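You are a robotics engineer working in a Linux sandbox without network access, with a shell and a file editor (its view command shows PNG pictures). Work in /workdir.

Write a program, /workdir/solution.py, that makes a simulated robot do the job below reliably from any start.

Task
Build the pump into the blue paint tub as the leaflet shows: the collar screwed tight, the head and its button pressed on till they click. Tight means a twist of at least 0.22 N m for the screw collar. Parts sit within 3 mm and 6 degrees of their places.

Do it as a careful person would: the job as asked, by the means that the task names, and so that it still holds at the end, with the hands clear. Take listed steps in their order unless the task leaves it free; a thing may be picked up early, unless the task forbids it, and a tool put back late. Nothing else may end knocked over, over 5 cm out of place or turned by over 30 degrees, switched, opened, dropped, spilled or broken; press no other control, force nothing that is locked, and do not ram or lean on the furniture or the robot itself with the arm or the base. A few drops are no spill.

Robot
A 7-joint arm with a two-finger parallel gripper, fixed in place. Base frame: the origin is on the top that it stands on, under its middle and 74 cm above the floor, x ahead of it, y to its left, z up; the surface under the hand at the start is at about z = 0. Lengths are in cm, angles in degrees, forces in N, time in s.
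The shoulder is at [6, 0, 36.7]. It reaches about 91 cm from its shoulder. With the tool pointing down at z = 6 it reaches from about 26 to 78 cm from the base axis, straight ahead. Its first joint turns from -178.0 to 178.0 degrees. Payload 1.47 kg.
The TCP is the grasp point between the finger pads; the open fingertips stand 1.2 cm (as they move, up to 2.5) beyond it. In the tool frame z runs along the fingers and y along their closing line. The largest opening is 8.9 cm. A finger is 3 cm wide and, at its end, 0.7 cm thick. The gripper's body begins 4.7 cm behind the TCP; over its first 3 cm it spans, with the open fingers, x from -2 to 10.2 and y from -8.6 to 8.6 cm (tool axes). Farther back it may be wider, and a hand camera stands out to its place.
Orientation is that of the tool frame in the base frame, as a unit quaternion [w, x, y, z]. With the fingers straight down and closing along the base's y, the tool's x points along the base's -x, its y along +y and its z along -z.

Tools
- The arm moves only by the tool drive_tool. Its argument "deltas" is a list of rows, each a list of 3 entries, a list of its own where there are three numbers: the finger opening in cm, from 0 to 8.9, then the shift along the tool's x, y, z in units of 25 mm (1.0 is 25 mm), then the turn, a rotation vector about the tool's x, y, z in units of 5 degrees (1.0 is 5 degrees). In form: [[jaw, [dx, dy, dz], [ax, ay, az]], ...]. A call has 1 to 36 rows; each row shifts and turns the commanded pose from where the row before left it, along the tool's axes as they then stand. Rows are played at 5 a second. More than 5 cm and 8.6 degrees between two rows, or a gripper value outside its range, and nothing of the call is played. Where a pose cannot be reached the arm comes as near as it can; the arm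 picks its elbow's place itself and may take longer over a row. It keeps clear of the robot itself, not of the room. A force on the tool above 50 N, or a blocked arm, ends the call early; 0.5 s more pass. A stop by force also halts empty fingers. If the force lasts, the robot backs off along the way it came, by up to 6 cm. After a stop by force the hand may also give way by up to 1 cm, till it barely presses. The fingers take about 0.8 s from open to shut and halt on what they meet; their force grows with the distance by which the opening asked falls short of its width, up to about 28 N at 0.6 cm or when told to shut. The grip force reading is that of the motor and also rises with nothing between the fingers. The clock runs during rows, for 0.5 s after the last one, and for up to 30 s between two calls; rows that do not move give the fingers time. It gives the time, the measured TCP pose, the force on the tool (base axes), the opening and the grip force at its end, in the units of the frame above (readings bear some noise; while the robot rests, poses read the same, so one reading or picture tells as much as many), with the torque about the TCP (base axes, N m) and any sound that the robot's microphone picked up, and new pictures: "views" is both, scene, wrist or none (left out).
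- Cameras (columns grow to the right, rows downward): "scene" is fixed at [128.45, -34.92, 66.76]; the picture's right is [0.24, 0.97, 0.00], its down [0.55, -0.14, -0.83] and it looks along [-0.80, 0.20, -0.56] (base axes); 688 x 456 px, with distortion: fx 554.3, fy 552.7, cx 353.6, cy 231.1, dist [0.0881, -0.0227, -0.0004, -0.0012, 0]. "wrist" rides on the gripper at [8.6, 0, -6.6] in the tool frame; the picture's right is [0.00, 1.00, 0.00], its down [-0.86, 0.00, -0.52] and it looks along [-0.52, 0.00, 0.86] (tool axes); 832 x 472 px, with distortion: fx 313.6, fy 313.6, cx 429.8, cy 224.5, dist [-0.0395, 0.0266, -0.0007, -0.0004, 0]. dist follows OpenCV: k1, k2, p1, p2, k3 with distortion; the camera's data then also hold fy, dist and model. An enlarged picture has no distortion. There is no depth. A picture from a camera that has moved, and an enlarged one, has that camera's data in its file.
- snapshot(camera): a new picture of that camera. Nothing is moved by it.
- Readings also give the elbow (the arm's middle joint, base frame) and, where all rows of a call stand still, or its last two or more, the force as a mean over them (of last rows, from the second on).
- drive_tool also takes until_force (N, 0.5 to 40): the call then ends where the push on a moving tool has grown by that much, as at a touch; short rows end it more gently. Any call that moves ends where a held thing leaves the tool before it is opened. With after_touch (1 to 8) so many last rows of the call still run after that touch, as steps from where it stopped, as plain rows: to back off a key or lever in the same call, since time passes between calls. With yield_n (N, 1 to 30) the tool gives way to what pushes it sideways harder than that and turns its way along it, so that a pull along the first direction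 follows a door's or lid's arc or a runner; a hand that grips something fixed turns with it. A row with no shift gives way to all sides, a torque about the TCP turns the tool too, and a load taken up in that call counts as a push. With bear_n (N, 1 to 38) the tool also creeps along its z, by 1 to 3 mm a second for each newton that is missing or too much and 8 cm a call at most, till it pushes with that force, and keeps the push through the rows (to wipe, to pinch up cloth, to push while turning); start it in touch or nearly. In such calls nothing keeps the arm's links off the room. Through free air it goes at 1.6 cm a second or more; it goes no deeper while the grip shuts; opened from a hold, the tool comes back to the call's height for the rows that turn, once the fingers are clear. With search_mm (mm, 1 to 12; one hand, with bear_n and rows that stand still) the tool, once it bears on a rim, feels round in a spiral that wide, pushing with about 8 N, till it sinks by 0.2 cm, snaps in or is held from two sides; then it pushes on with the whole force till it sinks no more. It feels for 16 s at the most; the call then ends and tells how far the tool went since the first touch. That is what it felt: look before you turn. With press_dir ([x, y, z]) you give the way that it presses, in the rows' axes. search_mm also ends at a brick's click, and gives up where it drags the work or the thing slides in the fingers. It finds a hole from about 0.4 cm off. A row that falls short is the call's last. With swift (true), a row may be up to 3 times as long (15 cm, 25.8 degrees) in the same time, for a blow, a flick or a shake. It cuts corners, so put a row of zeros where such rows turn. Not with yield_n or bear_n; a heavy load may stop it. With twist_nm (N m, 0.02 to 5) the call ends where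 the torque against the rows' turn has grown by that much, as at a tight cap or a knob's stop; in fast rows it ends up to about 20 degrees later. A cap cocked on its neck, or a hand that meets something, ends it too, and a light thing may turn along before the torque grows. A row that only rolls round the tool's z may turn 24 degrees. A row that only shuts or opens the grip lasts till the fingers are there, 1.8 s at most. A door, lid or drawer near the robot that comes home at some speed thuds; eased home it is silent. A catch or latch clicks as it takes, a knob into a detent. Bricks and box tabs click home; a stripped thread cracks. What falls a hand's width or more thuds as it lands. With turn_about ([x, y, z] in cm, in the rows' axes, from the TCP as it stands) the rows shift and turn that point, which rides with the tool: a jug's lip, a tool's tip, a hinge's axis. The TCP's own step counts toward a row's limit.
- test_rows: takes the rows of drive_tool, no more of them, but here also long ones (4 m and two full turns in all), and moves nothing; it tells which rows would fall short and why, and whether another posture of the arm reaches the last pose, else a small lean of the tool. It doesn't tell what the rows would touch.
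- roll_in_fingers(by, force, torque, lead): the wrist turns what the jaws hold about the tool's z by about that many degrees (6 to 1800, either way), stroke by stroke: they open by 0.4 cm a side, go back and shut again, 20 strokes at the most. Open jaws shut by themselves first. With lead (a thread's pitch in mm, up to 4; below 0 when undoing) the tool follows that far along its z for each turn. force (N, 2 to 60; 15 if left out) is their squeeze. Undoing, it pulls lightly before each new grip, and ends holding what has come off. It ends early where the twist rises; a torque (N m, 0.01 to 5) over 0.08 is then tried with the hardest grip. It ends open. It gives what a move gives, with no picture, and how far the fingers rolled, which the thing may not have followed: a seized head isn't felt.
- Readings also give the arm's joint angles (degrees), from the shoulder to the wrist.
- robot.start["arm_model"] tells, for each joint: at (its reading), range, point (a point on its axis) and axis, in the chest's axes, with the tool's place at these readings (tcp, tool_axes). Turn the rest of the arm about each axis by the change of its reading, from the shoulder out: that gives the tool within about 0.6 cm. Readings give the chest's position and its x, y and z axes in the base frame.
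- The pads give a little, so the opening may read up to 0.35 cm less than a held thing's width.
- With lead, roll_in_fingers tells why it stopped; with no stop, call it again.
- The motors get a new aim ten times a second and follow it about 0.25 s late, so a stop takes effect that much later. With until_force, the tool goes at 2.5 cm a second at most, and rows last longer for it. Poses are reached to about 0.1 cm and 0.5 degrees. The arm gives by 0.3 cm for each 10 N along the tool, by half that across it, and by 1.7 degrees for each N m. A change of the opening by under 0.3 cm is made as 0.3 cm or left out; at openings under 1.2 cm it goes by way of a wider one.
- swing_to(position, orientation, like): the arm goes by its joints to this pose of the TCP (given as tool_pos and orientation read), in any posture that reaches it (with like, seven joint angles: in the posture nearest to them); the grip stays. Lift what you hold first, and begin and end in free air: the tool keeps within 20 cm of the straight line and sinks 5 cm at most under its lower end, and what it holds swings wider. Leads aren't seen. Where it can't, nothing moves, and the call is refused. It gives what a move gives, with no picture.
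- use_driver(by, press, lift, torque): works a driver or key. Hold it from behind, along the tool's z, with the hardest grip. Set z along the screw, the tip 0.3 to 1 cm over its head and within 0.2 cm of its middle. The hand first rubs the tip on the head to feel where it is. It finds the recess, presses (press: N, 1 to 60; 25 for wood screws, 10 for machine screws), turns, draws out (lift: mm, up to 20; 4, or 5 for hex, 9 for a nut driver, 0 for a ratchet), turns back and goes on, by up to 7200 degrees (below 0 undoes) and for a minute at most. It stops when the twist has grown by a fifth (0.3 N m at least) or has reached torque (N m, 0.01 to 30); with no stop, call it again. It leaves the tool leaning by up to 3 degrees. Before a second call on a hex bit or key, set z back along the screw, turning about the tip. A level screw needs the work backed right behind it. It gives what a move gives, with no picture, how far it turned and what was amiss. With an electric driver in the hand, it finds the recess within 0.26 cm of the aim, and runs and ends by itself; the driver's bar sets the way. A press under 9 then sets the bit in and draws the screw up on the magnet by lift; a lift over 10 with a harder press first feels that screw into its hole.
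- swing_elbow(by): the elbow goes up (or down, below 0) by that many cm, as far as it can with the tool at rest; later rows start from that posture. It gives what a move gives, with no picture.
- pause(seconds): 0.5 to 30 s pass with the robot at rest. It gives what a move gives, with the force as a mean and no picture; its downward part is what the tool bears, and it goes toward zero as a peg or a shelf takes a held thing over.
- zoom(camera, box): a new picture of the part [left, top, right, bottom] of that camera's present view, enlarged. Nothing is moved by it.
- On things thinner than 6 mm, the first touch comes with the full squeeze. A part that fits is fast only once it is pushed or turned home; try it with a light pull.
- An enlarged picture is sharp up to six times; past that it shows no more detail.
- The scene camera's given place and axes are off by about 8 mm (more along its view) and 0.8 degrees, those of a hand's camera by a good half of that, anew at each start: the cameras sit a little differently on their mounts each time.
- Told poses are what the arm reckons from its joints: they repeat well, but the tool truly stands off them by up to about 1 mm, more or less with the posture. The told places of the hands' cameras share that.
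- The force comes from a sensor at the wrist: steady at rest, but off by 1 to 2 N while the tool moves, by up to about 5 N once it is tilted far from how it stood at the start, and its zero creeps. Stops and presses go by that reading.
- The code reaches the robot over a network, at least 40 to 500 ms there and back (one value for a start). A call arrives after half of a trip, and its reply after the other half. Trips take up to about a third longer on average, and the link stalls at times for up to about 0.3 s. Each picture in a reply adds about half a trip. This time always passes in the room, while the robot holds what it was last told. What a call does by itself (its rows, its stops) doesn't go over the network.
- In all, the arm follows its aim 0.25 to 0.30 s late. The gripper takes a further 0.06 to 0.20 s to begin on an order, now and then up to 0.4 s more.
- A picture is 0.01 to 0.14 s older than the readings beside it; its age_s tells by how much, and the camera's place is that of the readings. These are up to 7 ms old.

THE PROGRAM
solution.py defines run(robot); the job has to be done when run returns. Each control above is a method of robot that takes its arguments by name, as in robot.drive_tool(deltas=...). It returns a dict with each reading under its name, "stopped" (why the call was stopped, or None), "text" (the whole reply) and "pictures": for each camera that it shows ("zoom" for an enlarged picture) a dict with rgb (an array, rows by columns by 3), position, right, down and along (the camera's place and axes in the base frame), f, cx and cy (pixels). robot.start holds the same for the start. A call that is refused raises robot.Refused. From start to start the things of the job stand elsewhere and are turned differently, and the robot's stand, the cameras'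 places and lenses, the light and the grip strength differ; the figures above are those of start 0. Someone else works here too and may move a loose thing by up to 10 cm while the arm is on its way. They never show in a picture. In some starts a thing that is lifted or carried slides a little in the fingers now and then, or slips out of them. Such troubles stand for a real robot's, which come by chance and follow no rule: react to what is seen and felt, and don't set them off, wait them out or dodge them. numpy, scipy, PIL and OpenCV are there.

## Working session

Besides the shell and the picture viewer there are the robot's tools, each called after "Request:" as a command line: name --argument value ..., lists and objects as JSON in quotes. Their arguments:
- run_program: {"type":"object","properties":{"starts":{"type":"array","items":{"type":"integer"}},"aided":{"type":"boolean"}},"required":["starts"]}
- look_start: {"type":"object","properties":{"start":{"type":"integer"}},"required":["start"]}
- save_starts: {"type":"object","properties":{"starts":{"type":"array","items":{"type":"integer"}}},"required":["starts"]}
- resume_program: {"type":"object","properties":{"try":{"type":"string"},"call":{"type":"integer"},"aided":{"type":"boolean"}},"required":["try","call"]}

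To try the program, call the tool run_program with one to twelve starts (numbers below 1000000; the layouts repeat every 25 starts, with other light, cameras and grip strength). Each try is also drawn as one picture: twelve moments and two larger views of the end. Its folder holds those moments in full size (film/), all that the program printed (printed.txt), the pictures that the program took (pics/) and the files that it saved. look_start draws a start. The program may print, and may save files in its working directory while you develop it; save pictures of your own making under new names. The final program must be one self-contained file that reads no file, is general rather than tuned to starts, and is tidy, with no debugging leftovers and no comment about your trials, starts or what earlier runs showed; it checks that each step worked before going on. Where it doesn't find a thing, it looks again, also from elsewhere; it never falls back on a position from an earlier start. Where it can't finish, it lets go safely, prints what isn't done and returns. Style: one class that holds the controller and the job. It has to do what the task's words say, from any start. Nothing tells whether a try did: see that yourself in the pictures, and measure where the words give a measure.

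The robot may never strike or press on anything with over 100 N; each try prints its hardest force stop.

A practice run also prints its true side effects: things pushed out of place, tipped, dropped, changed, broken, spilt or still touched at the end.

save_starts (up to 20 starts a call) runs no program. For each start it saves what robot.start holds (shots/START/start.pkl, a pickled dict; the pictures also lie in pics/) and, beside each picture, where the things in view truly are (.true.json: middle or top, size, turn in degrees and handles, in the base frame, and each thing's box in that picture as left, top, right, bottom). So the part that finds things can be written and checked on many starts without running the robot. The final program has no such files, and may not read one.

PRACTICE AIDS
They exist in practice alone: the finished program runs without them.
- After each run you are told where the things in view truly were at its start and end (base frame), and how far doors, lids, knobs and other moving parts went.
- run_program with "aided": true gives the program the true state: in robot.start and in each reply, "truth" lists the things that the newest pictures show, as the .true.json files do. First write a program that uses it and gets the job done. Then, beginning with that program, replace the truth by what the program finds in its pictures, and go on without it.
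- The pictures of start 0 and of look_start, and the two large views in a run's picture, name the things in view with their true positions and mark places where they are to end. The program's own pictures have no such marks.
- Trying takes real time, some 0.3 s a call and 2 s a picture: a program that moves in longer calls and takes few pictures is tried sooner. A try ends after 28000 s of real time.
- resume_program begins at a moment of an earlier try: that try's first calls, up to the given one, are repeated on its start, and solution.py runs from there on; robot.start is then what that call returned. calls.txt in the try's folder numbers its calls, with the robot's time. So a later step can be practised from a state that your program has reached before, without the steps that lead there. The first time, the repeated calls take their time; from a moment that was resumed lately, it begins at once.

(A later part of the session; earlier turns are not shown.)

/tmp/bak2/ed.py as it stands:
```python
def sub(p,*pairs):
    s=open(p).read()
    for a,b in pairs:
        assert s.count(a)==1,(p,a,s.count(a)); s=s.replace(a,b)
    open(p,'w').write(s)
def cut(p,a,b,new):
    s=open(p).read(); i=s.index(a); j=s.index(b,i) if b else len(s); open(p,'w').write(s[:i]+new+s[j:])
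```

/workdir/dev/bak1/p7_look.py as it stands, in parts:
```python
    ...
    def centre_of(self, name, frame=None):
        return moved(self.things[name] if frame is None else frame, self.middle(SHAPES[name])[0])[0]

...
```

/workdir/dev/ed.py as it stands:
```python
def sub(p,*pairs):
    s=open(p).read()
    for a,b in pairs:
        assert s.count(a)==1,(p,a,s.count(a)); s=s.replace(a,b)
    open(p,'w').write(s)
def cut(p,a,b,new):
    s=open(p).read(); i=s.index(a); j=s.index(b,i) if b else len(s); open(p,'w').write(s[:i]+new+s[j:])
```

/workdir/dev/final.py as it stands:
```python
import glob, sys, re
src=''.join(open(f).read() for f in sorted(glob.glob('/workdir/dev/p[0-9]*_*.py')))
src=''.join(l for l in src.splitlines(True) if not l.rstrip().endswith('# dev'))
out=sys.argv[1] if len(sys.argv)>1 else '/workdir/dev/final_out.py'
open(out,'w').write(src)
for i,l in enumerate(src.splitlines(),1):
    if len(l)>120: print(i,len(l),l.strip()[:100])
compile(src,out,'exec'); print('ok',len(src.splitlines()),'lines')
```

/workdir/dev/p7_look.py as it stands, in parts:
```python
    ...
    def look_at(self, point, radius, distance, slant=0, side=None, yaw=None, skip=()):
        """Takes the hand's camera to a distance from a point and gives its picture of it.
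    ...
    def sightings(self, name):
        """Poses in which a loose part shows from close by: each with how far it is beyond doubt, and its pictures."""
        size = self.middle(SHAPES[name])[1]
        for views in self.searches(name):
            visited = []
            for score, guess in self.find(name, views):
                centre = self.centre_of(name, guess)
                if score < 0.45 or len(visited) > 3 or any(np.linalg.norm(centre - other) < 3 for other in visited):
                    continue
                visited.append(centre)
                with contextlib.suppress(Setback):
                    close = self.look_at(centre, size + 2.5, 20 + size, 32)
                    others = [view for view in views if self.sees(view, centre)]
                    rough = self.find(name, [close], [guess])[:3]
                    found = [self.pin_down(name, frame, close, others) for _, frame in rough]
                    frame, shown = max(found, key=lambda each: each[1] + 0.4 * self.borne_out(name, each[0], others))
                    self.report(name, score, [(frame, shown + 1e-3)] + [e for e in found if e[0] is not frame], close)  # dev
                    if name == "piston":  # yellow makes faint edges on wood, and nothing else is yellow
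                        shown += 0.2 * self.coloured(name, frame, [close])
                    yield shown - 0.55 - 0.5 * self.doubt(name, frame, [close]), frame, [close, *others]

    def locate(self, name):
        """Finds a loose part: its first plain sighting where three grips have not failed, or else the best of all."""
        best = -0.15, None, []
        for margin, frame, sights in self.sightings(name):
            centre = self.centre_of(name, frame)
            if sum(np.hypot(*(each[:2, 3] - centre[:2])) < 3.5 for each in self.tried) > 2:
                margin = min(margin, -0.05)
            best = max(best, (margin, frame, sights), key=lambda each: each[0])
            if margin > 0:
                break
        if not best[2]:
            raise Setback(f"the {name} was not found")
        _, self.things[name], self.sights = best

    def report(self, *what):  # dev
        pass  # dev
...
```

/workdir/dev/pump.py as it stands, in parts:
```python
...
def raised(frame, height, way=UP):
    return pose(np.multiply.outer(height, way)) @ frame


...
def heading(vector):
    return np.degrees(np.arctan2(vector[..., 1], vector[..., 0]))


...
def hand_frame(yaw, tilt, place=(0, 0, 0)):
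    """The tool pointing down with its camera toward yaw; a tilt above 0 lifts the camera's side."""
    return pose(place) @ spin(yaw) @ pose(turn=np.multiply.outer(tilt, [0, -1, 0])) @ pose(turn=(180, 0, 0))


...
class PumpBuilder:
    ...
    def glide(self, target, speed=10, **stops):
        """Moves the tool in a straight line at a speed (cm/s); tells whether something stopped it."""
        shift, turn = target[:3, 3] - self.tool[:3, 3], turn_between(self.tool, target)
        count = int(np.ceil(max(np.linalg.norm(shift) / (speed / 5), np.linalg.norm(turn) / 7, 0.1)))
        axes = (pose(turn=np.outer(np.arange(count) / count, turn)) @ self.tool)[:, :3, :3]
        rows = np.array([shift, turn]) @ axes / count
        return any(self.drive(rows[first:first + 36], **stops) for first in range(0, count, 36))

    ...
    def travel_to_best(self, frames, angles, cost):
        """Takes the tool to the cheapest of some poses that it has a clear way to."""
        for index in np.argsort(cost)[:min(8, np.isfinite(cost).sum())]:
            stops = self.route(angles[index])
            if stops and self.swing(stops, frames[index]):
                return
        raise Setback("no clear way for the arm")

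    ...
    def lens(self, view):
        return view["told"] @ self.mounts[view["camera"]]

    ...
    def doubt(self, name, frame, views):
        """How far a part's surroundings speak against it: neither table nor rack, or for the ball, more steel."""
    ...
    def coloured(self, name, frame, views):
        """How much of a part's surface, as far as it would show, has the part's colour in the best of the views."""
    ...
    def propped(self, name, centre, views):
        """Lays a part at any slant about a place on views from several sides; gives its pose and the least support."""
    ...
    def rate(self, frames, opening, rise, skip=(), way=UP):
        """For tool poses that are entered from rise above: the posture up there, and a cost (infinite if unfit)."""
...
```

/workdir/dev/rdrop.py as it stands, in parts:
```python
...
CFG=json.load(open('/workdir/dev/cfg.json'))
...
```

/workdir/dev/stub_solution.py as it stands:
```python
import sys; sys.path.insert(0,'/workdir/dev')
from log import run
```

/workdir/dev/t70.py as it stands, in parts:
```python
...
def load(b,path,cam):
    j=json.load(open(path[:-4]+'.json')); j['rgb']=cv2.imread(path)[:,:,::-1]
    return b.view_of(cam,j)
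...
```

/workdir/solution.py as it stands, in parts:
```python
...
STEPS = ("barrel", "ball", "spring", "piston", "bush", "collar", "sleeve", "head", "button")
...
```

```bash
cd /workdir && cat dev/p6_plan.py; cat dev/rdrop.py; cat dev/cfg.json; cat dev/log.py
```

```text
    # Planning grips

    @staticmethod
    def pad_places(name, lean, limits):
        """For a lean of the tool on a part: places of the tool in the part's frame, and how well each grips.

        limits holds the heights on the part between which the fingers stay, and the least merit of a grip.
        """
        width, (bottom, top) = GRIPS[name][:2]
        tip, turn = fingertip(width), hand_frame(0, lean)[:3, :3]
        out, up = np.meshgrid(np.arange(-1.5, 1.51, 0.1), np.arange(bottom - 1.5, top + 1.5, 0.05))
        places = np.c_[out.ravel(), 0 * out.ravel(), up.ravel()] - turn[:, 2] * (tip - 1)
        line = np.outer(np.linspace(bottom, top, 15), UP)
        x, _, z = np.moveaxis((line - places[:, None]) @ turn, 2, 0)
        inset = np.minimum(1.5 - abs(x), 1.85 - abs(z - tip + 2))
        contact = (np.clip(inset, 0, 0.5) / 0.5).mean(1) * (top - bottom)
        merit = contact / min(top - bottom, 2.2)
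        merit = np.minimum(merit, 0.9 + 0.1 * merit) + 0.03 * inset.max(1).clip(0, 1.5) - 0.02 * abs(x).min(1)
        corners = places[:, None] + np.array([[-1.5, 0, tip], [1.5, 0, tip], [-1.5, 0, -2], [1.5, 0, -2]]) @ turn.T
        rim = np.stack([(np.array([side, 0, limits[1]]) - places) @ turn for side in np.linspace(-1.6, 1.6, 5)], 1)
        clear = ~np.any((abs(rim[..., 0]) < 1.5) & (rim[..., 2] < tip), 1) | (limits[1] > 50)
        good = (corners[..., 2].min(1) >= limits[0]) & clear & (merit > limits[2])
        merit += 0.01 * places[:, 2] * (1 if limits[1] < 50 else -1)
        return places[good], corners[good], merit[good]

    @staticmethod
    def past_spout(grips):
        """Whether the fingers, with the tool at these poses in the head's frame, shut past its spout."""
        x, y, z = np.moveaxis(moved(np.linalg.inv(grips), np.linspace([1.9, 0, 2.45], [7, 0, 2.1], 18)), -1, 0)
        beside = np.hypot(np.maximum(abs(x) - 1.5, 0), np.maximum(z - fingertip(GRIPS["head"][0]), 0)) > 0.62
        return np.all(beside | (abs(y) < 1.2) | (abs(y) > 5), -1)

    def grips(self, name, limits, step):
        """Ways to grip a part where it lies: the tool in the part's frame, and a cost for each."""
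        part, found, costs = self.things[name], [], []
        angles = np.arange(0, 360, step)
        for lean in np.arange(-180, 180, 10):
            tools = part @ spin(angles) @ hand_frame(0, lean)
            turns = list(spin(angles)[(abs(tools[:, 2, 1]) < 0.14) & (tools[:, 2, 2] < -0.4)])
            places, corners, merit = self.pad_places(name, lean, limits) if turns else ([], [], [])
            for turn in turns if len(places) else []:
                lowest = (corners @ (part @ turn)[2, :3]).min(1) + part[2, 3]
                clear = self.past_spout(turn @ hand_frame(0, lean, places)) if name == "head" else True
                options = [np.where(clear & (lowest > floor + 0.15), merit, -1) for floor in (0, PLATE, 2.2)]
                if name in ("barrel", "piston"):
                    ends = np.percentile(places[:, 2], [15, 40]), np.percentile(places[:, 2], [60, 85])
                    options += [np.where(places[:, 2] < end, options[0], -1) for end in ends[0]]
                    options += [np.where(places[:, 2] > end, options[0], -1) for end in ends[1]]
                for best in {option.argmax() for option in options if option.max() > 0}:
                    found.append(turn @ hand_frame(0, lean, places[best]))
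                    costs.append(3 * (1.1 - merit[best]) + (lean_of(part @ found[-1]) / 50 - 3.6) ** 2)
        return np.array(found).reshape(-1, 4, 4), np.array(costs)

    def way_up(self, point):
        """The way from a point into the open, for each cm of rise: straight up, or slanted out from under the stand."""
        ways = np.vstack([UP, UP + 1.5 * level(np.arange(0, 360, 15.0))])
        gaps = self.distance(SHAPES["stand"], point + np.multiply.outer([2, 4, 6, 8], ways)).min(0)
        return UP if gaps[0] > OVERHANG else ways[gaps.argmax()]

    def rate(self, frames, opening, rise, skip=(), way=UP):
        """For tool poses that are entered from rise above: the posture up there, and a cost (infinite if unfit)."""
        gap = np.min([self.hand_room(raised(frames, rise * k, way), opening, skip) for k in (0, 0.1, 0.25, 0.5, 1)], 0)
        cost = np.where(gap > 0.1, 0.25 / (gap.clip(0.1, 1.5)), np.inf)
        angles, free = np.zeros((len(frames), 7)), np.isfinite(cost)
        if free.any():
            below, strain = self.postures(frames[free])
            angles[free], more = self.postures(raised(frames[free], rise, way), below)
            clear = np.minimum(self.arm_room(below), self.arm_room(angles[free])) > 0.5
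            cost[free] += np.where(clear, np.maximum(strain, more), np.inf)
        return angles, cost

    @staticmethod
    def repeats(frames, tried):
        """For each tool pose, how many of those tried before are turned much like it."""
        return sum(np.linalg.norm(turn_between(frames, each), axis=1) < 25 for each in tried)

    @staticmethod
    def release_height(name, grip):
        """How high a part's origin is when it is let go: on its seat, or as near as the fingers can take it."""
        seat, rim, _ = LEVELS[name]
        tip = fingertip(GRIPS[name][0])
        return max(seat, rim + 0.25 - moved(grip, np.array([[1.5, 0, tip], [-1.5, 0, tip]]))[:, 2].min())

    def ways_in(self, name, grip):
        """For a grip on a part: tool poses that hold it over the tub, their postures and their costs."""
        height, hover = self.release_height(name, grip), LEVELS[name][2] + HOVER
        yaws = np.array([self.label]) if name == "head" else np.arange(0, 360, 15.0)
        frames = pose(self.things["tub"][:3, 3] * [1, 1, 0] + height * UP) @ spin(yaws) @ grip
        angles, cost = self.rate(frames, GRIPS[name][0] + SPREAD, hover - height)
        sight = unit((self.lens(self.cameras["scene"])[:3, 3] - frames[:, :3, 3]) * [1, 1, 0])
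        _, across, behind = np.einsum("ni,nij->jn", -sight, frames[:, :3, :3])
        cost += 0.4 * abs(across) + 1.5 * np.maximum(behind - 0.3, 0) + np.maximum(-frames[:, 2, 0], 0)
        cost += 0.5 * (self.hand_room(frames, 0, self.built) < 3)
        return raised(frames, hover - height), angles, cost + (lean_of(grip) / 70 - 2.57) ** 2 * (name != "barrel")

    def free_spots(self):
        """Three places on the table, within easy reach, that have the most room round them."""
        spots, reach = self.table, np.linalg.norm(self.table, axis=1)
        gaps = {name: self.distance(self.shape_of(name), spots + 2 * UP) for name in self.things if name != self.held}
        room = np.min([gap - 6 * (name in ("tub", "leaflet", "wall", "stand")) for name, gap in gaps.items()], 0)
        merit = np.minimum(room, 11) - (abs(reach - 49) / 14) ** 3 - np.maximum(abs(heading(spots)) - 80, 0)
        chosen = []
        for _ in range(3):
            chosen.append(spots[merit.argmax()])
            merit -= 10 * (np.linalg.norm(spots - chosen[-1], axis=1) < 6)
        return np.array(chosen)

    @staticmethod
    def astray(name, parts):
        """A cost for setting a part down in these poses: none if it stands as it should, some if on the way to that."""
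        lean = lean_of(parts)
        if name in ("ball", "spring", "sleeve"):
            return np.minimum(lean, 180 - lean) / 8 * (name != "ball")
        if name == "head":  # from a slant it falls any way; laid on its side, it stays
            return np.where(lean < 20, lean, 60 + abs(lean - 80) + 90 * abs(parts[..., 2, 0])) / 8
        return abs(lean - LOOKS[name][2][0]) / 8

    def ways_down(self, name, grip, spots):
        """For a grip on a part: tool poses over free spots that set it down as upright as may be, and so on."""
        parts = hand_frame(*grid(np.arange(0, 360, 30), TILTS)) @ np.linalg.inv(grip)
        parts[:, :3, 3] = -parts[:, :3, :3] @ self.middle(SHAPES[name])[0]
        parts = raised(parts, -np.array([self.lowest(name, part) for part in parts]))
        parts = (pose(spots)[:, None] @ parts).reshape(-1, 4, 4)
        frames = parts @ grip
        angles, cost = self.rate(raised(frames, 0.1), GRIPS[name][0] + SPREAD, RISE, [name])
        cost += np.where(self.part_room(name, raised(parts, 0.2)) > 1, 0, np.inf)
        if name == "barrel":
            again = parts @ hand_frame(0, 80, (1, 0, 11))
            again[:, :3, :3] = hand_frame(heading(parts[:, :3, 2]), 0)[:, :3, :3]
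            again[:, 2, 3] = 3.5
            cost += self.rate(again, GRIPS[name][0] + SPREAD, RISE, [name])[1]
        return raised(frames, RISE), angles, cost + self.astray(name, parts)

    def plan(self, name, direct, step=15, rolls=(0,)):
        """The best grip on a loose part in which it can go straight to the tub, or else to a free spot; if any.

        It is given as the part's pose, the tool's pose in its frame at the pick and once it is held, and the posture
        over it. The grips tried lie step degrees apart, and lean sideways by the angles in rolls.
        """
        _, _, (lowest, highest), for_tub = GRIPS[name]
        ends = [pose()] + [pose(2 * self.middle(SHAPES[name])[0], (180, 0, 0))] * (name in ("spring", "sleeve"))
        limits = (for_tub, highest, 0.6 if name == "head" else 0.2) if direct else (lowest, highest, 0.1)
        spots, options, lying = None if direct else self.free_spots(), [], self.things[name]
        for end in ends:
            self.things[name] = lying @ end
            options += self.options(name, limits, step, rolls, spots)
        self.things[name] = lying
        return min(options, key=lambda option: option[0])[1:] if options else None

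    def grippable(self, name):
        return bool(self.plan(name, True) or self.plan(name, False))

    def cut_off_by(self, name):
        """The later parts that can be gripped now, but not once this one stands on the pump."""
        seat = pose(self.things["tub"][:3, 3] + (LEVELS[name][0] + 1.5) * UP) @ spin(self.label)
        later = [other for other in STEPS[STEPS.index(name) + 1:] if other in self.things]
        now, self.things = self.things, {**self.things, name: seat}
        doubtful = [other for other in later if not self.grippable(other)]
        self.things = now
        return [other for other in doubtful if self.plan(other, False)]

    def in_the_way(self, name):
        """The loose neighbours of a part, nearest first, without which it could be gripped."""
        loose = [other for other in STEPS if other in self.things and other not in (*self.built, name)]
        gaps = {other: self.distance(self.shape_of(name), self.centre_of(other)) for other in loose}
        for other in sorted(loose, key=gaps.get)[:3]:
            frame = self.things.pop(other)
            freed = gaps[other] < 20 and (self.plan(name, True) or self.plan(name, False, *CRAMPED))
            self.things[other] = frame
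            if freed:
                yield other

    def shoves(self, name):
        """Clear paths of a part over the table, each with a place for the fingertips and what they touch there.

        The places behind the part come first, then that on its top.
        """
        def off_part(way, gap):
            line = self.centre_of(name) + np.outer(np.arange(0, 12, 0.05), way)
            return line[np.flatnonzero(self.distance(self.shape_of(name), line) < gap).max(initial=0)]

        centre, ways = self.centre_of(name) * [1, 1, 0], level(np.arange(0, 360, 20.0))
        ways = ways[np.argsort(-self.room(centre + 6 * ways[:, None] + 8 * UP, 0.0, [name]))]
        for gap, length, way in itertools.product((1.0, 1.9, None), (6, 9, 13), ways):
            path = pose(np.outer(np.linspace(0, length, 7), way))
            room = self.part_room(name, raised(path @ self.things[name], 0.5))
            on_table = np.any(np.linalg.norm(self.table - centre - length * way, axis=1) < 9)
            place = off_part(-way, gap) * [1, 1, 0] + 0.6 * UP if gap else off_part(UP, 3) - 3.3 * UP
            fresh = all(np.linalg.norm(place - start) > 0.8 or way @ old_way < 0.9 for start, old_way in self.shoved)
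            if on_table and fresh and room.min() > min(room[0] - 0.2, 0.3):
                yield path, place, [] if gap else [name]

    def plan_shove(self, name):
        """A way to shove or drag a part with the shut fingers to where it can be gripped; if any.

        It is given as the tool's first pose, the posture over that, and the shift from there as a pose.
        """
        lying, (yaws, tilts) = self.things[name], grid(np.arange(0, 360, 15), np.arange(-40, 71, 10))
        tips = hand_frame(yaws, tilts) @ pose(np.outer(np.sign(tilts), [1.5, 0, 0]) - fingertip(0) * UP)
        for path, place, skip in self.shoves(name):
            frames, way = pose(place) @ tips, unit(path[-1, :3, 3])
            angles, cost = self.rate(frames, 0, RISE, skip)
            for step, rise in zip(path[1:], (0, 0, 0, 0, 0, RISE)):
                free = np.isfinite(cost)
                cost[free] += self.rate(step @ frames[free], 0, rise, [name])[1]
            best = np.argmin(cost - 3 * abs(frames[:, :3, 1] @ way))
            self.things[name] = pose(-way) @ path[-1] @ lying
            freed = np.isfinite(cost[best]) and self.grippable(name)
            self.things[name] = lying
            if freed:
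                self.shoved.append((place, way))
                return frames[best], angles[best], path[-1]
        return None

    def options(self, name, limits, step, rolls, spots):
        """Grips that can be reached and then taken on to the tub, or to one of the spots; each with its cost first."""
        part, width = self.things[name], GRIPS[name][0]
        grips, cost = self.grips(name, limits, step)
        if not len(grips):
            return []
        pad = (fingertip(width) - 0.7) * UP
        picks = np.concatenate([grips @ pose(pad, (roll, 0, 0)) @ pose(-pad) for roll in rolls])
        angles, more = self.rate(part @ picks, width + SPREAD, RISE, way=self.way_up(self.centre_of(name)))
        cost = more + np.add.outer(np.abs(rolls) / 10, cost).ravel()
        repeats = self.repeats(part @ picks, self.tried)
        cost += np.where((repeats > 2) & (spots is None), np.inf, 1.5 * repeats)
        astray = self.astray(name, hand_frame(0, TILTS)[:, None] @ np.linalg.inv(grips)).min(0)
        least, options, onward = cost + np.tile(astray, len(rolls)) * (spots is not None), [], {}
        for index in np.argsort(least)[:np.isfinite(cost).sum()]:
            grip = grips[index % len(grips)]
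            kind = tuple((grip if name == "head" else grip[2]).ravel().round(2))
            if options and (least[index] > min(option[0] for option in options) or len(onward) > 12):
                break
            if kind not in onward:
                ways = self.ways_in(name, grip) if spots is None else self.ways_down(name, grip, spots)
                onward[kind] = ways[2].min()
            if np.isfinite(onward[kind]):
                options.append((cost[index] + onward[kind], part, picks[index], grip, angles[index]))
        return options
from log import *
import json
CFG=json.load(open('/workdir/dev/cfg.json'))
class Drop(Log):
    """Forces drops: jobs maps a part to a list of (mode, tilt, height)."""
    jobs=CFG['jobs']
    def pick(s,n,*a):
        todo=s.jobs.get(n); mode=todo[0][0] if todo else None
        if mode=='early':
            glide=s.glide
            def short(T,speed=10,**k):
                if s.held and speed==6: s.glide=glide; return glide(raised(s.tool,todo[0][2]),6)
                return glide(T,speed,**k)
            s.glide=short
        try: super().pick(n,*a)
        finally: s.__dict__.pop('glide',None)
        if not todo: return
        mode,tilt,up=todo.pop(0)
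        if mode=='none': return
        if mode in('table','roll','side'):
            sp=s.free_spots()[0]; yaws=np.arange(0,360,15.)
            F=hand_frame(yaws,tilt,sp+8*UP) if mode=='table' else hand_frame(yaws,0,sp+12*UP)@pose(turn=(tilt,0,0))
            if mode=='side': F=hand_frame(yaws,80,sp+12*UP)@spin(tilt)
            A,C=s.rate(F,s.width,4,[n]); s.travel_to_best(raised(F,4),A,C)
            low=min(s.lowest(n,s.things[n])-up,s.hand_room(s.tool[None],s.width+2,[n])[0] if 0 else (moved(s.tool,s.hand_spheres(s.width+2)[:,:3])[:,2]-s.hand_spheres(s.width+2)[:,3]).min()-.5)
            s.glide(raised(s.tool,-low))
        say(s.stamp(),'FORCED DROP',n,mode,tilt,s.things[n][:3,3].round(1),'low %.1f'%s.lowest(n,s.things[n]))
        z=[[0,0,0],[0,0,0]]
        s.robot.drive_tool(deltas=[[min(8.9,s.width+2),*z]]*3); s.glide(raised(s.tool,5)) if 0 else None
        up_=(s.tool[2,:3]*.8).tolist(); s.robot.drive_tool(deltas=[[min(8.9,s.width+2),up_,[0,0,0]]]*3); s.robot.drive_tool(deltas=[[0,*z]]*3)
        s.drive([STILL])
def run(robot):
    b=resumed(robot,glob.glob(CFG['pkl'])[0],Drop)
    try:
        for n in STEPS:
            if n in b.built or n not in CFG['steps']: continue
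            b.tried,b.near_seat,b.clicked=[],False,False
            if not b.persist(b.build_in,n): pump.print('FAILED',n); b.give_up(); return
        if 'spout' in CFG['steps']: pump.print('spout',b.persist(b.aim_spout))
        pump.print('DONE')
    except Exception: pump.print(traceback.format_exc())
{"steps":["barrel"],"shoves":4,"leaflet":[46.7,57.7,0]}
import sys; sys.path.insert(0,'/workdir/dev')
from ov import *
import pump, traceback, builtins
OUT=None
def say(*a,**k):
    global OUT
    if OUT is None: OUT=open('log.txt','w')
    builtins.print(*a,**k,file=OUT); OUT.flush()
class Tap:
    def __init__(s,r,b): s.r=r; s.b=b; s.start=r.start; s.Refused=r.Refused
    def __getattr__(s,k):
        f=getattr(s.r,k)
        def g(**kw):
            s.b.before(k,kw)
            try: out=f(**kw)
            except s.r.Refused as e: say('   REFUSED',k,str(e)[:60],s.b.angles.round(),np.round(kw.get('like',0)),np.round(kw.get('position',0))); raise
            s.b.calls+=1; s.b.tr(out)
            if out.get('stopped') and ('until_force' not in kw or 'left' in out['stopped']): say('   STOPPED',k,out['stopped'],out['tool_pos'],out['force'])
            if out.get('heard'): say('   heard',out['heard'],k)
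            return out
        return g
class Log(PumpBuilder):
    def __init__(s,robot):
        s.truth={}; s.calls=0; s.n=0; s.t0=time.time(); s.tr(robot.start); super().__init__(Tap(robot,s))
        pickle.dump({k:v for k,v in robot.start.items()},open('start.pkl','wb'))
        def pr(*a): say(s.stamp(),'!!',*a); builtins.print(s.stamp(),*a)
        pump.print=pr
    def before(s,k,kw): pass
    def tr(s,r):
        for t in r.get('truth',[]) or []:
            if t['name'] in NAMES:
                n=NAMES[t['name']]
                if n in s.truth and n!=getattr(s,'now',None) and n not in getattr(s,'built',[])[1:] and np.linalg.norm(np.subtract(t['centre'],s.truth[n]['centre']))>1: say('   MOVED',n,s.truth[n]['centre'],t['centre'],s.truth[n]['yaw'],t['yaw'],s.calls)
                s.truth[n]=t
    def err(s,n,F):
        if n not in s.truth: return ''
        T=tpose(s.truth[n])
        if n=='head': T=pose(s.truth[n]['centre'],(0,0,s.truth[n]['yaw']-90))@pose(turn=(0,s.truth[n]['tilt'],0))@pose((-3.15,0,-1.8))
        d=s.centre_of(n,F)-s.centre_of(n,T)
        return 'err %s lean %.0f/%.0f'%(d,lean_of(F),s.truth[n]['tilt'])+(' yaw %.1f'%wrapped(heading(F[:3,0])-heading(T[:3,0])) if n not in STEPS and n!='tub' or n=='head' else '')
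    def keep(s,tag,views,shapes):
        s.n+=1
        ims=[draw(s,v,shapes) for v in views] if tag!='survey' else []
        for k,im in enumerate(ims): cv2.imwrite('v%03d_%s_%d.jpg'%(s.n,tag,k),im)
        slim=[{k:(v[k] if k!='rgb' else None) for k in('camera','told','f','centre','hand','rgb')}|{'raw':v['raw']} for v in views]
        pickle.dump(dict(views=slim,things=dict(s.things),mounts=dict(s.mounts),truth=dict(s.truth),tool=s.tool,hold=s.hold,held=s.held,built=list(s.built),angles=s.angles,opening=s.opening,label=s.label,table=s.table,width=s.width,calls=s.calls),open('v%03d_%s.pkl'%(s.n,tag),'wb'))
    def view_of(s,c,p): return dict(super().view_of(c,p),raw=p['rgb'])
    def stamp(s): return '[%d|%.0f|%.0f|v%d]'%(s.calls,s.reading['time_s'],time.time()-s.t0,s.n+1)
    def stack_shape(s): return [p for n in s.built if n not in IN_BORE for p in s.shape_of(n)]
    def report(s,k,*a):
        r=s.reading
        if k in STEPS:
            score,found,close=a
            say(s.stamp(),'locate',k,'%.2f'%score,['%.2f@%.0f'%(x[1],lean_of(x[0])) for x in found],found[0][0][:3,3],s.err(k,found[0][0]))
            s.keep('loc_'+k,[close],[s.placed(SHAPES[k],found[0][0])])
        elif k=='pick':
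            n,F,v=a; say(s.stamp(),'pick',n,'sup %.2f'%s.support(SHAPES[n],F,[v],s.screens(n)),'d %.2f'%np.linalg.norm(s.centre_of(n,F)-s.centre_of(n)),s.err(n,F),'tool lean %.0f'%(180-lean_of(s.tool))); s.keep('pick_'+n,[v],[s.placed(SHAPES[n],F)])
        elif k=='stack':
            say('   stack',[v['camera'] for v in a[2]],a[0][:2,3],'%.2f'%a[1],s.err('tub',a[0]@s.things['tub'])[:24])
            if a[1]<.4: s.keep('stack',a[2],[s.placed(s.stack_shape(),a[0])])
        elif k=='held':
            n,F,sh,V=a; u=s.seat_under(n)[0]; d=np.linalg.inv(s.tool)@F
            say(s.stamp(),'held',n,'sup',['%.2f'%s.support(SHAPES[n],F,[v],s.screens(n)) for v in V],s.err(n,F),'slid',s.centre_of(n,d)-s.centre_of(n,s.hold),turn_between(s.hold,d).round(1),'|',u,s.err(u,s.things[u]))
            s.keep('held_'+n,V,[s.placed(SHAPES[n],F),s.stack_shape()])
        elif k=='entry': say('   entry',a[1][:2],'z %.2f'%s.things[a[0]][2,3],s.felt(),r['stopped'] and 'stop')
        elif k=='lowered': say('   lowered z %.2f want %.2f'%(s.things[a[0]][2,3],a[1]),s.felt(),r['stopped'] and 'stop')
        elif k=='seated':
            n,F,sh,V=a; say(s.stamp(),'seated',n,'%.2f/%.2f'%(sh,s.coloured(n,F,V)),F[:3,3]-s.things['tub'][:3,3]*[1,1,0],s.err(n,F)); s.keep('seat_'+n,V,[s.placed(SHAPES[n],F)])
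        elif k=='bore': say(s.stamp(),'bore',a[0],'sup %.2f share %.2f'%a[1:3]); s.keep('bore_'+a[0],[a[3]],[])
        elif k=='spout': say(s.stamp(),'spout sup %.2f off %.1f'%a[1:3],s.err('head',a[0])); s.keep('spout',[a[3]],[s.placed(SHAPES['head'],a[0])])
        elif k=='rolled': say('   rolled',r.get('fingers rolled'),r.get('strokes'),(r['stopped'] or '')[:20],r['tool_pos'],s.angles[6])
        elif k=='twist': say('   tw %.2f/%.0f'%a,end='')
        elif k=='press': say(' %.2f/%.0f'%(s.tool[2,3],s.felt()[2]),end='')
        elif k=='tuned': say(s.stamp(),'tuned',np.round(a[0],2))
        else: say('   ',k,*a)
    def bare_table(s,V): s.overviews=V; return super().bare_table(V)
    def survey(s):
        super().survey(); say(s.stamp(),'survey',len(s.overviews),'views; mounts',*[np.r_[m[:3,3],turn_between(pose(),m)] for m in s.mounts.values()])
        for n in ('tub','leaflet',*RACKS,*STEPS):
            if n not in s.things: say('   ',n,'MISSING')
            elif n in s.truth and (np.linalg.norm(s.centre_of(n)-s.centre_of(n,tpose(s.truth[n])))>.8 or n=='tub'): say('   ',n,s.err(n,s.things[n]))
        s.keep('survey',s.overviews,[]); s.overviews=None
    def label_heading(s):
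        h=super().label_heading(); say(s.stamp(),'label %.1f'%h,'err %.1f'%wrapped(h-s.truth['tub']['yaw']+90) if s.truth else ''); return h
    def build_in(s,n):
    def seated(s,n,h):
        ok=super().seated(n,h)
        if not ok: say('   NOT SEATED',h)
        return ok
    def travel_to_best(s,f,a,c):
        try: super().travel_to_best(f,a,c)
        except Setback as e:
            if 'no clear' in str(e):
                say(s.stamp(),'NOWAY finite',np.isfinite(c).sum(),'from',s.angles.round(),sys._getframe(1).f_code.co_name); s.keep('noway',[],[]); pickle.dump((f,a,c),open('v%03d_noway_goals.pkl'%s.n,'wb'))
            raise
    def plan_shove(s,n):
        s.keep('shove_'+n,[],[]); s.quiet=True; t=time.time(); r=super().plan_shove(n); s.quiet=False
        say('   SHOVE',n,r and (r[0][:3,3],'tilt %.0f'%(180-lean_of(r[0])),r[2][:2,3]),'%.0fs'%(time.time()-t)); return r
    def cut_off_by(s,n):
        s.quiet=True; t=time.time(); r=super().cut_off_by(n); s.quiet=False
        say('   CUTOFF' if r else '   cutoff',n,r,'%.0fs'%(time.time()-t)); return r
    def plan(s,n,direct,*a):
        t=time.time()
        if getattr(s,'quiet',0): return super().plan(n,direct,*a)
        if direct and not a: s.keep('plan_'+n,[],[])
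        p=super().plan(n,direct,*a); say('   plan',n,'direct' if direct else 'REGRASP','cramped'*bool(a),*(('lean %.0f'%(180-lean_of(p[2])),p[2][:3,3]) if p else ['NONE']),'%.1fs'%(time.time()-t)); return p
def run(robot,cls=Log):
    b=cls(robot)
    try: left=b.build(); pump.print('DONE' if not left else left)
    except Exception: pump.print(traceback.format_exc())
def resumed(robot,path,cls=Log):
    d=os.path.dirname(path); st=pickle.load(open(d+'/start.pkl','rb'))
    class R:
        start=st; Refused=robot.Refused
        def __getattr__(s,k): return getattr(robot,k)
    b=cls(R()); D=pickle.load(open(path,'rb'))
    for k in('things','mounts','hold','held','built','truth','label','opening','width','table'): setattr(b,k,D[k])
    b.note(b.robot.pause(seconds=.5)); return b
```

```bash
cd /workdir && python - <<'EOF'
import sys; sys.path.insert(0,'dev')
from ed import *
sub('/workdir/dev/p7_look.py',
('''                    yield shown - 0.55 - 0.5 * self.doubt(name, frame, [close]), frame, [close, *others]
''','''                    yield shown - 0.55 - 0.5 * self.doubt(name, frame, [close]), frame, [close, *others]
                    if name != "ball" and self.coloured(name, frame, [close]) > 0.5:  # it may lean on something
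                        centre = self.centre_of(name, frame)
                        side = heading(self.lens(close)[:3, 3] - centre) + 80
                        pair = [close, self.look_at(centre, size + 3.5, 20 + size, 32, side)]
                        frame, shown = self.propped(name, centre, pair)
                        self.report(name, -1, [(frame, shown)], pair[1])  # dev
                        yield shown - 0.6 - 0.5 * self.doubt(name, frame, pair), frame, pair
'''),
('margin = min(margin, -0.05)','margin = min(margin, margin / 10 - 0.1)'))
EOF
grep -n "v03[4-9]\]\|STOPPED\|!!" runs/053_start129/log.txt | head -20; ls runs/053_start129/v03[4-8]*; sed -n 286,296p runs/053_start129/calls.txt | cut -c1-160
```

```text
73:   STOPPED swing_to the held thing left the tool; the commanded pose is now the measured one [29.38, 37.43, 21.74] [7.9, -1.3, 5.6]
74:[289|385|568|v36] !! setback: the arm was stopped on its way (the held thing left the tool; the commanded pose is now the measured one)
82:[370|504|674|v42] !! setback: the collar was not found
89:[448|627|797|v47] !! setback: the collar was not found
96:[526|743|916|v52] !! setback: the collar was not found
103:[605|860|1028|v57] !! setback: the collar was not found
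110:[682|973|1134|v62] !! setback: the collar was not found
119:[763|1102|1260|v69] !! setback: the collar is no longer where it was
120:[764|1107|1263|v69] !! ['the collar is not built in', 'the sleeve is not built in', 'the head is not built in', 'the button is not built in']
runs/053_start129/v034_plan_collar.pkl
runs/053_start129/v035_pick_collar.pkl
runs/053_start129/v035_pick_collar_0.jpg
runs/053_start129/v036_begin_collar.pkl
runs/053_start129/v037_loc_collar.pkl
runs/053_start129/v037_loc_collar_0.jpg
runs/053_start129/v038_loc_collar.pkl
runs/053_start129/v038_loc_collar_0.jpg
286 381.0 s drive_tool
287 382.8 s drive_tool
288 382.9 s zoom
289 384.9 s swing_to
290 386.9 s swing_to
291 388.1 s drive_tool
292 388.3 s zoom
293 389.9 s swing_to
294 391.1 s pause
295 391.2 s zoom
296 393.6 s swing_to
```

```bash
cd /workdir && python - <<'EOF'
import sys,json; sys.path.insert(0,'dev')
from ed import *
sub('/workdir/dev/rdrop.py',("    try:\n        for n in STEPS:","    b.lost={k:np.array(v) for k,v in CFG.get('lost',{}).items()}\n    try:\n        for n in STEPS:"))
json.dump(dict(pkl='/workdir/runs/053_start129/v036_begin_collar.pkl',steps=['collar'],jobs={},lost={'collar':[29.4,37.4,20]}),open('dev/cfg.json','w'))
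EOF
printf "import sys; sys.path.insert(0,'/workdir/dev')\nfrom rdrop import run\n" > solution.py
```

```text
(no output)
```

Request:
resume_program --try "053_start129" --call 291 --aided true

```text
start 129: the program ran to its end; ended at 1054 s after 465 calls; force stops 0; side effects: pp collar is still touched; picture: runs/054_start129/film.png
truly, at the start (base frame, cm): blue paint tub middle [42.3, 31.6, 7.5], turned -7.0 degrees; pump barrel middle [29.7, 32.1, 1.5], turned -178.0 degrees; valve ball middle [12.5, 30.1, 0.7], turned 166.0 degrees; pump spring middle [53.2, 21.8, 2.0], turned 41.0 degrees; pump piston middle [29.5, 15.4, 4.3], turned -104.0 degrees; guide bush middle [43.7, 19.8, 1.0], turned -93.0 degrees; lock sleeve middle [76.1, 23.4, 1.3], turned 138.0 degrees; screw collar middle [10.6, 36.0, 1.5], turned -159.0 degrees; pump head middle [70.1, 34.2, 5.6], turned 93.0 degrees; blue button middle [33.0, 43.0, 0.9], turned -143.0 degrees
truly, at the end (base frame, cm): blue paint tub middle [42.3, 31.6, 7.5], turned -7.0 degrees; pump barrel middle [42.3, 31.5, 8.5], turned 53.0 degrees; pump piston middle [42.3, 31.5, 16.8], turned -180.0 degrees; guide bush middle [42.3, 31.5, 15.2], turned -72.0 degrees; lock sleeve middle [76.1, 23.4, 1.3], turned 138.0 degrees; screw collar middle [15.7, 34.3, 42.7], turned 175.0 degrees; pump head middle [70.1, 34.2, 5.6], turned 93.0 degrees; well rack middle [23.0, 31.0, 2.4], turned 0.0 degrees
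[75|497|149|v6] setback: the collar was not found
[137|591|278|v7] setback: the collar was not found
[199|680|401|v8] setback: the collar was not found
[261|777|531|v9] setback: the collar was not found
[320|868|640|v10] setback: the collar was not found
[387|967|775|v11] setback: the collar was not found
[445|1054|874|v12] setback: the collar was not found
[445|1054|874|v12] FAILED collar
```

```bash
cd /workdir && python - <<'EOF'
import sys,json; sys.path.insert(0,'dev')
from ed import *
sub('/workdir/dev/rdrop.py',("        if mode in('table','roll','side'):","""        if mode=='at':
            yaws=np.arange(0,360,15.); F=hand_frame(yaws,tilt[2],[tilt[0],tilt[1],up+6]); c=np.linalg.inv(s.tool)@np.r_[s.centre_of(n),1]
            F[:,:3,3]-=F[:,:3,:3]@c[:3]; A,C=s.rate(F,s.width,4,[n]); s.travel_to_best(F,A,C); s.glide(raised(s.tool,-6),until_force=3)
        if mode in('table','roll','side'):"""))
json.dump(dict(pkl='/workdir/runs/053_start129/v0%s_begin_collar.pkl'%sys.argv[0][:0],steps=['collar'],jobs={}),open('dev/cfg.json','w'))
EOF
grep -n "== collar" runs/053_start129/log.txt | head -1; ls runs/053_start129/*begin_collar*; python - <<'EOF'
import pickle,glob,numpy as np
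D=pickle.load(open(sorted(glob.glob('/workdir/runs/053_start129/*begin_collar.pkl'))[0],'rb'))
for k,v in D['things'].items(): print(k,v[:3,3].round(1),np.degrees(np.arctan2(v[1,0],v[0,0])).round())
print(D['calls'])
EOF
sed -n 255,270p runs/053_start129/calls.txt | tr '\n' ';'
```

```text
67:[266|354|541|v32] == collar 262 231
runs/053_start129/v032_begin_collar.pkl
runs/053_start129/v036_begin_collar.pkl
runs/053_start129/v042_begin_collar.pkl
runs/053_start129/v047_begin_collar.pkl
runs/053_start129/v052_begin_collar.pkl
runs/053_start129/v057_begin_collar.pkl
runs/053_start129/v062_begin_collar.pkl
stand [0. 0. 0.] 0.0
column [0. 0. 0.] 0.0
tub [42.5 31.6  0.1] 0.0
leaflet [43.1 57.8  0. ] -0.0
wall [43.1 57.8  0. ] -0.0
well rack [23.2 31.  -0. ] 0.0
head [66.8 34.   4.1] 23.0
peg rack [67.5 26.  -0. ] 5.0
collar [10.7 36.  -0. ] 0.0
sleeve [76.2 23.4 -0. ] 0.0
button [33.1 43.1 -0. ] -0.0
barrel [42.4 31.6  1.6] 0.0
ball [42.3 31.6  6.7] 0.0
spring [42.4 31.6  8.6] 0.0
piston [42.5 31.7 12.6] 0.0
bush [42.5 31.6 14.3] 0.0
266
255 343.1 s drive_tool;256 344.0 s drive_tool;257 344.9 s drive_tool;258 346.0 s pause;259 347.2 s drive_tool;260 350.0 s drive_tool;261 350.1 s zoom;262 350.3 s zoom;263 352.1 s drive_tool;264 354.3 s drive_tool;265 354.5 s zoom;266 354.6 s zoom;267 355.0 s zoom;268 357.7 s swing_to;269 358.8 s pause;270 358.9 s zoom;
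```

```bash
cd /workdir && cat > dev/cfg.json <<'EOF'
{"pkl":"/workdir/runs/053_start129/v032_begin_collar.pkl","steps":["collar","sleeve","head","button","spout"],
"jobs":{"collar":[["at",[24.1,38.8,0],5.5]],"sleeve":[["at",[26.9,27.0,0],3.0]],"head":[["at",[25.0,31.0,0],5.5]],"button":[["at",[26.9,34.5,0],2.5]]}}
EOF
```

```text
(no output)
```

Request:
resume_program --try "053_start129" --call 266 --aided true

```text
start 129: the program ran to its end; ended at 1168 s after 551 calls; force stops 0; side effects: none; picture: runs/055_start129/film.png
truly, at the start (base frame, cm): blue paint tub middle [42.3, 31.6, 7.5], turned -7.0 degrees; pump barrel middle [29.7, 32.1, 1.5], turned -178.0 degrees; valve ball middle [12.5, 30.1, 0.7], turned 166.0 degrees; pump spring middle [53.2, 21.8, 2.0], turned 41.0 degrees; pump piston middle [29.5, 15.4, 4.3], turned -104.0 degrees; guide bush middle [43.7, 19.8, 1.0], turned -93.0 degrees; lock sleeve middle [76.1, 23.4, 1.3], turned 138.0 degrees; screw collar middle [10.6, 36.0, 1.5], turned -159.0 degrees; pump head middle [70.1, 34.2, 5.6], turned 93.0 degrees; blue button middle [33.0, 43.0, 0.9], turned -143.0 degrees
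truly, at the end (base frame, cm): blue paint tub middle [42.2, 31.6, 7.5], turned -13.0 degrees; lock sleeve middle [42.2, 31.4, 17.9], turned 176.0 degrees; screw collar middle [42.2, 31.6, 15.1], turned -78.0 degrees; pump head middle [41.5, 28.4, 21.3], turned -13.0 degrees; blue button middle [42.2, 31.4, 23.4], turned 175.0 degrees; well rack middle [23.0, 31.0, 2.4], turned 0.0 degrees; leaflet middle [43.0, 57.7, 13.3], turned 0.0 degrees
[23|388|25|v5] setback: the arm was stopped on its way (the held thing left the tool; the commanded pose is now the measured one)
[152|636|387|v17] setback: the sleeve is not between the fingers as it should be
[191|693|441|v22] setback: the sleeve slipped in the fingers or out of them
[286|819|583|v33] setback: the head slipped in the fingers or out of them
[447|1044|937|v50] setback: the button slipped in the fingers or out of them
[551|1168|1183|v58] spout True
[551|1168|1183|v58] DONE
```

```bash
cd /workdir && grep -v "^   stack\|^   tw\|rolled\|^ [0-9]" runs/055_start129/log.txt | cut -c1-220 | head -90
```

```text
[1|359|1|v1] == collar 119 119
[8|366|9|v2] locate collar 1.44 ['0.88@0', '0.59@180', '0.24@90'] [10.71 35.99  0.1 ] err [ 0.11 -0.01  0.1 ] lean 0/0
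   plan collar direct  lean 0 [0.   0.   3.01] 0.4s
[12|373|14|v4] pick collar sup 0.90 d 0.04 err [ 0.07 -0.04  0.09] lean 0/0 tool lean 0
   STOPPED swing_to the held thing left the tool; the commanded pose is now the measured one [24.14, 38.81, 12.98] [-0.1, 0.1, 0.0]
[23|388|25|v5] !! setback: the arm was stopped on its way (the held thing left the tool; the commanded pose is now the measured one)
[25|391|28|v5] == collar 209 180
[32|398|37|v6] locate collar 0.78 ['0.36@0', '0.35@0', '0.20@180'] [23.42 39.24  0.81] err [-0.28 -0.06 -1.19] lean 0/33
    propped [(33, 0.9), (151, 0.45), (136, 0.26), (26, 0.27), (153, 0.24), (25, 0.22), (40, 0.25), (164, 0.19), (148, 0.25), (157, 0.21)]
[35|404|44|v7] locate collar -1.00 ['0.90@33'] [23.1  38.93  2.34] err [ 0.14 -0.02  0.1 ] lean 33/33
   plan collar direct  lean 20 [ 0.   -0.39  3.43] 0.6s
[39|415|50|v9] pick collar sup 0.93 d 0.06 err [0.14 0.03 0.07] lean 33/33 tool lean 13
[55|434|72|v10] held collar sup ['0.74', '0.85'] err [ 0.06 -0.03  0.17] lean 0/1 slid [-0.   -0.09 -0.04] [0. 0. 0.] | piston err [ 0.14 -0.    0.02] lean 0/0
   entry [0. 0.] z 20.30 [ 0.  -0.2 -0.1] None
[77|460|116|v11] seated collar 0.91/0.78 [-0.01  0.17 14.68] err [0.1  0.05 0.08] lean 0/0
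   STOPPED roll_in_fingers the twist at the wrist rose to the torque asked for [42.24, 31.52, 16.95] [0.6, 0.0, 0.0]
[128|602|359|v13] == sleeve 248 230
[137|614|370|v14] locate sleeve 1.19 ['0.96@0', '0.32@90', '0.35@90'] [76.18 23.37  0.02] err [ 0.08 -0.03  0.02] lean 0/0
   plan sleeve direct  lean 20 [0.28 0.07 3.41] 0.6s
[143|624|378|v16] pick sleeve sup 0.95 d 0.04 err [ 0.05 -0.04  0.05] lean 0/0 tool lean 20
[152|636|387|v17] !! setback: the sleeve is not between the fingers as it should be
[154|641|390|v17] == sleeve 248 234
[165|654|404|v19] locate sleeve 1.25 ['0.96@0', '0.35@90', '0.34@90'] [80.67 14.85 -0.03] err [ 0.07 -0.05 -0.03] lean 0/0
   plan sleeve direct  lean 20 [ 0.28 -0.07  3.41] 0.6s
[171|663|412|v21] pick sleeve sup 0.96 d 0.07 err [ 0.03 -0.05  0.02] lean 0/0 tool lean 20
[187|687|436|v22] FORCED DROP sleeve at [26.9, 27.0, 0] [26.6 26.6  1.8] low 1.4
[191|693|441|v22] !! setback: the sleeve slipped in the fingers or out of them
[193|698|445|v22] == sleeve 248 216
[200|705|454|v23] locate sleeve 0.85 ['0.28@0', '0.29@87', '0.29@93'] [28.17 26.98  0.02] err [ 0.67  0.08 -0.38] lean 0/30
    propped [(30, 0.95), (150, 0.95), (40, 0.36), (140, 0.37), (76, 0.17), (124, 0.17), (80, 0.19), (66, 0.25), (91, 0.23), (111, 0.23)]
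[205|712|461|v24] locate sleeve -1.00 ['0.95@150'] [28.26 26.96  2.91] err [0.11 0.06 0.09] lean 150/30
   plan sleeve direct  lean 30 [ 0.   -0.05  3.45] 0.3s
[210|722|470|v26] pick sleeve sup 0.94 d 0.05 err [0.13 0.01 0.1 ] lean 30/30 tool lean 0
[229|743|494|v27] held sleeve sup ['0.85', '0.65'] err [ 0.14 -0.05  0.12] lean 0/0 slid [0.01 0.03 0.  ] [ 0. -0. -0.] | piston err [ 0.17 -0.    0.03] lean 1/0
   entry [0. 0.] z 20.25 [ 0.3 -0.3 -0.2] None
   lowered z 16.72 want 16.60 [-0.7 -0.6  3.1] None
[245|759|524|v28] seated sleeve 0.90/0.97 [-0.13  0.02 16.68] err [ 0.04 -0.02  0.08] lean 0/0
[245|759|524|v29] == head 248 226
[255|771|536|v30] label -101.8 err 1.2
   cutoff head [] 0s
[262|781|548|v30] locate head 1.36 ['0.88@3', '0.36@7', '0.26@177'] [66.92 33.96  3.92] err [ 0.04 -0.05 -0.03] lean 3/3 yaw 0.5
   plan head direct  lean 0 [-0.57 -0.57  3.42] 0.5s
[268|792|557|v32] pick head sup 0.91 d 0.06 err [ 0.   -0.03  0.  ] lean 3/3 yaw 0.3 tool lean 3
[282|813|578|v33] FORCED DROP head at [25.0, 31.0, 0] [22.8 33.2  3.7] low 3.7
[286|819|583|v33] !! setback: the head slipped in the fingers or out of them
[287|821|584|v33] == head 248 235
[299|834|596|v34] label -102.0 err 1.0
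   cutoff head [] 0s
[305|842|607|v34] locate head 1.23 ['0.81@180', '0.63@180', '0.32@88'] [31.49 36.65  3.79] err [0.09 0.02 0.2 ] lean 180/180 yaw 0.6
   plan head direct  NONE 0.1s
   plan head REGRASP  lean 130 [-0.54  0.94  0.14] 2.8s
[309|855|619|v36] pick head sup 0.78 d 0.02 err [0.09 0.04 0.18] lean 180/180 yaw 0.4 tool lean 50
[332|891|657|v37] locate head 1.17 ['0.76@90', '0.34@7'] [50.87  6.16  2.06] err [0.08 0.01 0.18] lean 90/90 yaw 90.5
   plan head direct  NONE 0.1s
   plan head REGRASP  lean 50 [-0.46  1.73  4.46] 0.8s
[338|902|666|v39] pick head sup 0.81 d 0.04 err [0.04 0.02 0.18] lean 90/90 yaw 90.5 tool lean 40
[362|938|708|v40] locate head 1.36 ['0.88@1', '0.88@1', '0.35@176'] [48.95  7.21  0.14] err [0.09 0.03 0.1 ] lean 1/0 yaw 0.2
   plan head direct  lean 0 [-0.   -0.    3.42] 0.5s
[366|947|716|v42] pick head sup 0.92 d 0.05 err [ 0.05 -0.    0.11] lean 0/0 yaw 0.4 tool lean 1
[385|967|751|v43] held head sup ['0.78', '0.74'] err [0.11 0.04 0.08] lean 0/0 yaw 0.6 slid [-0.    0.05  0.07] [-0.  0. -0.] | piston err [0.14 0.02 0.04] lean 1/0
[416|1003|898|v44] seated head 0.88/0.94 [-0.06 -0.05 19.71] err [0.12 0.07 0.11] lean 1/1 yaw 0.8
[418|1003|900|v45] seated head 0.86/0.94 [-0.06 -0.05 19.71] err [0.12 0.07 0.11] lean 1/1 yaw 0.8
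[418|1003|900|v46] == button 248 211
[425|1011|910|v47] locate button 1.38 ['0.80@0', '0.37@180', '0.28@90'] [33.08 43.    0.1 ] err [0.08 0.   0.05] lean 0/0
   plan button direct  lean 0 [0.   0.   3.28] 0.3s
[430|1019|917|v49] pick button sup 0.89 d 0.02 err [0.09 0.02 0.04] lean 0/0 tool lean 0
[443|1038|933|v50] FORCED DROP button at [26.9, 34.5, 0] [26.9 34.4  1.6] low 1.6
[447|1044|937|v50] !! setback: the button slipped in the fingers or out of them
[448|1045|938|v50] == button 248 220
[455|1052|947|v51] locate button 1.24 ['0.74@44', '0.45@91', '0.39@93'] [27.24 34.58  0.73] err [ 0.11 -0.06  0.14] lean 44/44
   plan button direct  lean 60 [0.   1.18 3.34] 0.3s
[460|1060|953|v53] pick button sup 0.90 d 0.06 err [ 0.14 -0.06  0.1 ] lean 44/44 tool lean 16
[480|1084|979|v54] held button sup ['0.74', '0.50'] err [0.05 0.03 0.13] lean 0/1 slid [-0.01 -0.13  0.  ] [-0. -0. -0.] | head err [0.1  0.11 0.08] lean 1/1 yaw 0.8
   lowered z 22.79 want 22.64 [-0.8 -0.8 15.2] None
[502|1108|1041|v55] seated button 0.78/0.94 [-0.05 -0.03 22.76] err [ 0.12 -0.02  0.11] lean 1/1
[548|1164|1179|v57] label -101.8 err 1.2
[551|1168|1183|v57] spout sup 0.86 off 1.2 err [ 0.09 -0.02  0.2 ] lean 1/1 yaw 0.1
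[551|1168|1183|v58] !! spout True
[551|1168|1183|v58] !! DONE
```

```bash
cd /workdir && python dev/final.py && cp dev/final_out.py dev/final_v7.py && mkdir -p dev/bak8 && cp dev/p[0-9]*_*.py dev/bak8/ && cp dev/stub_solution.py solution.py && df -h /workdir | tail -1
```

```text
ok 1946 lines
/dev/vda        252G   15G   67G  18% /
```

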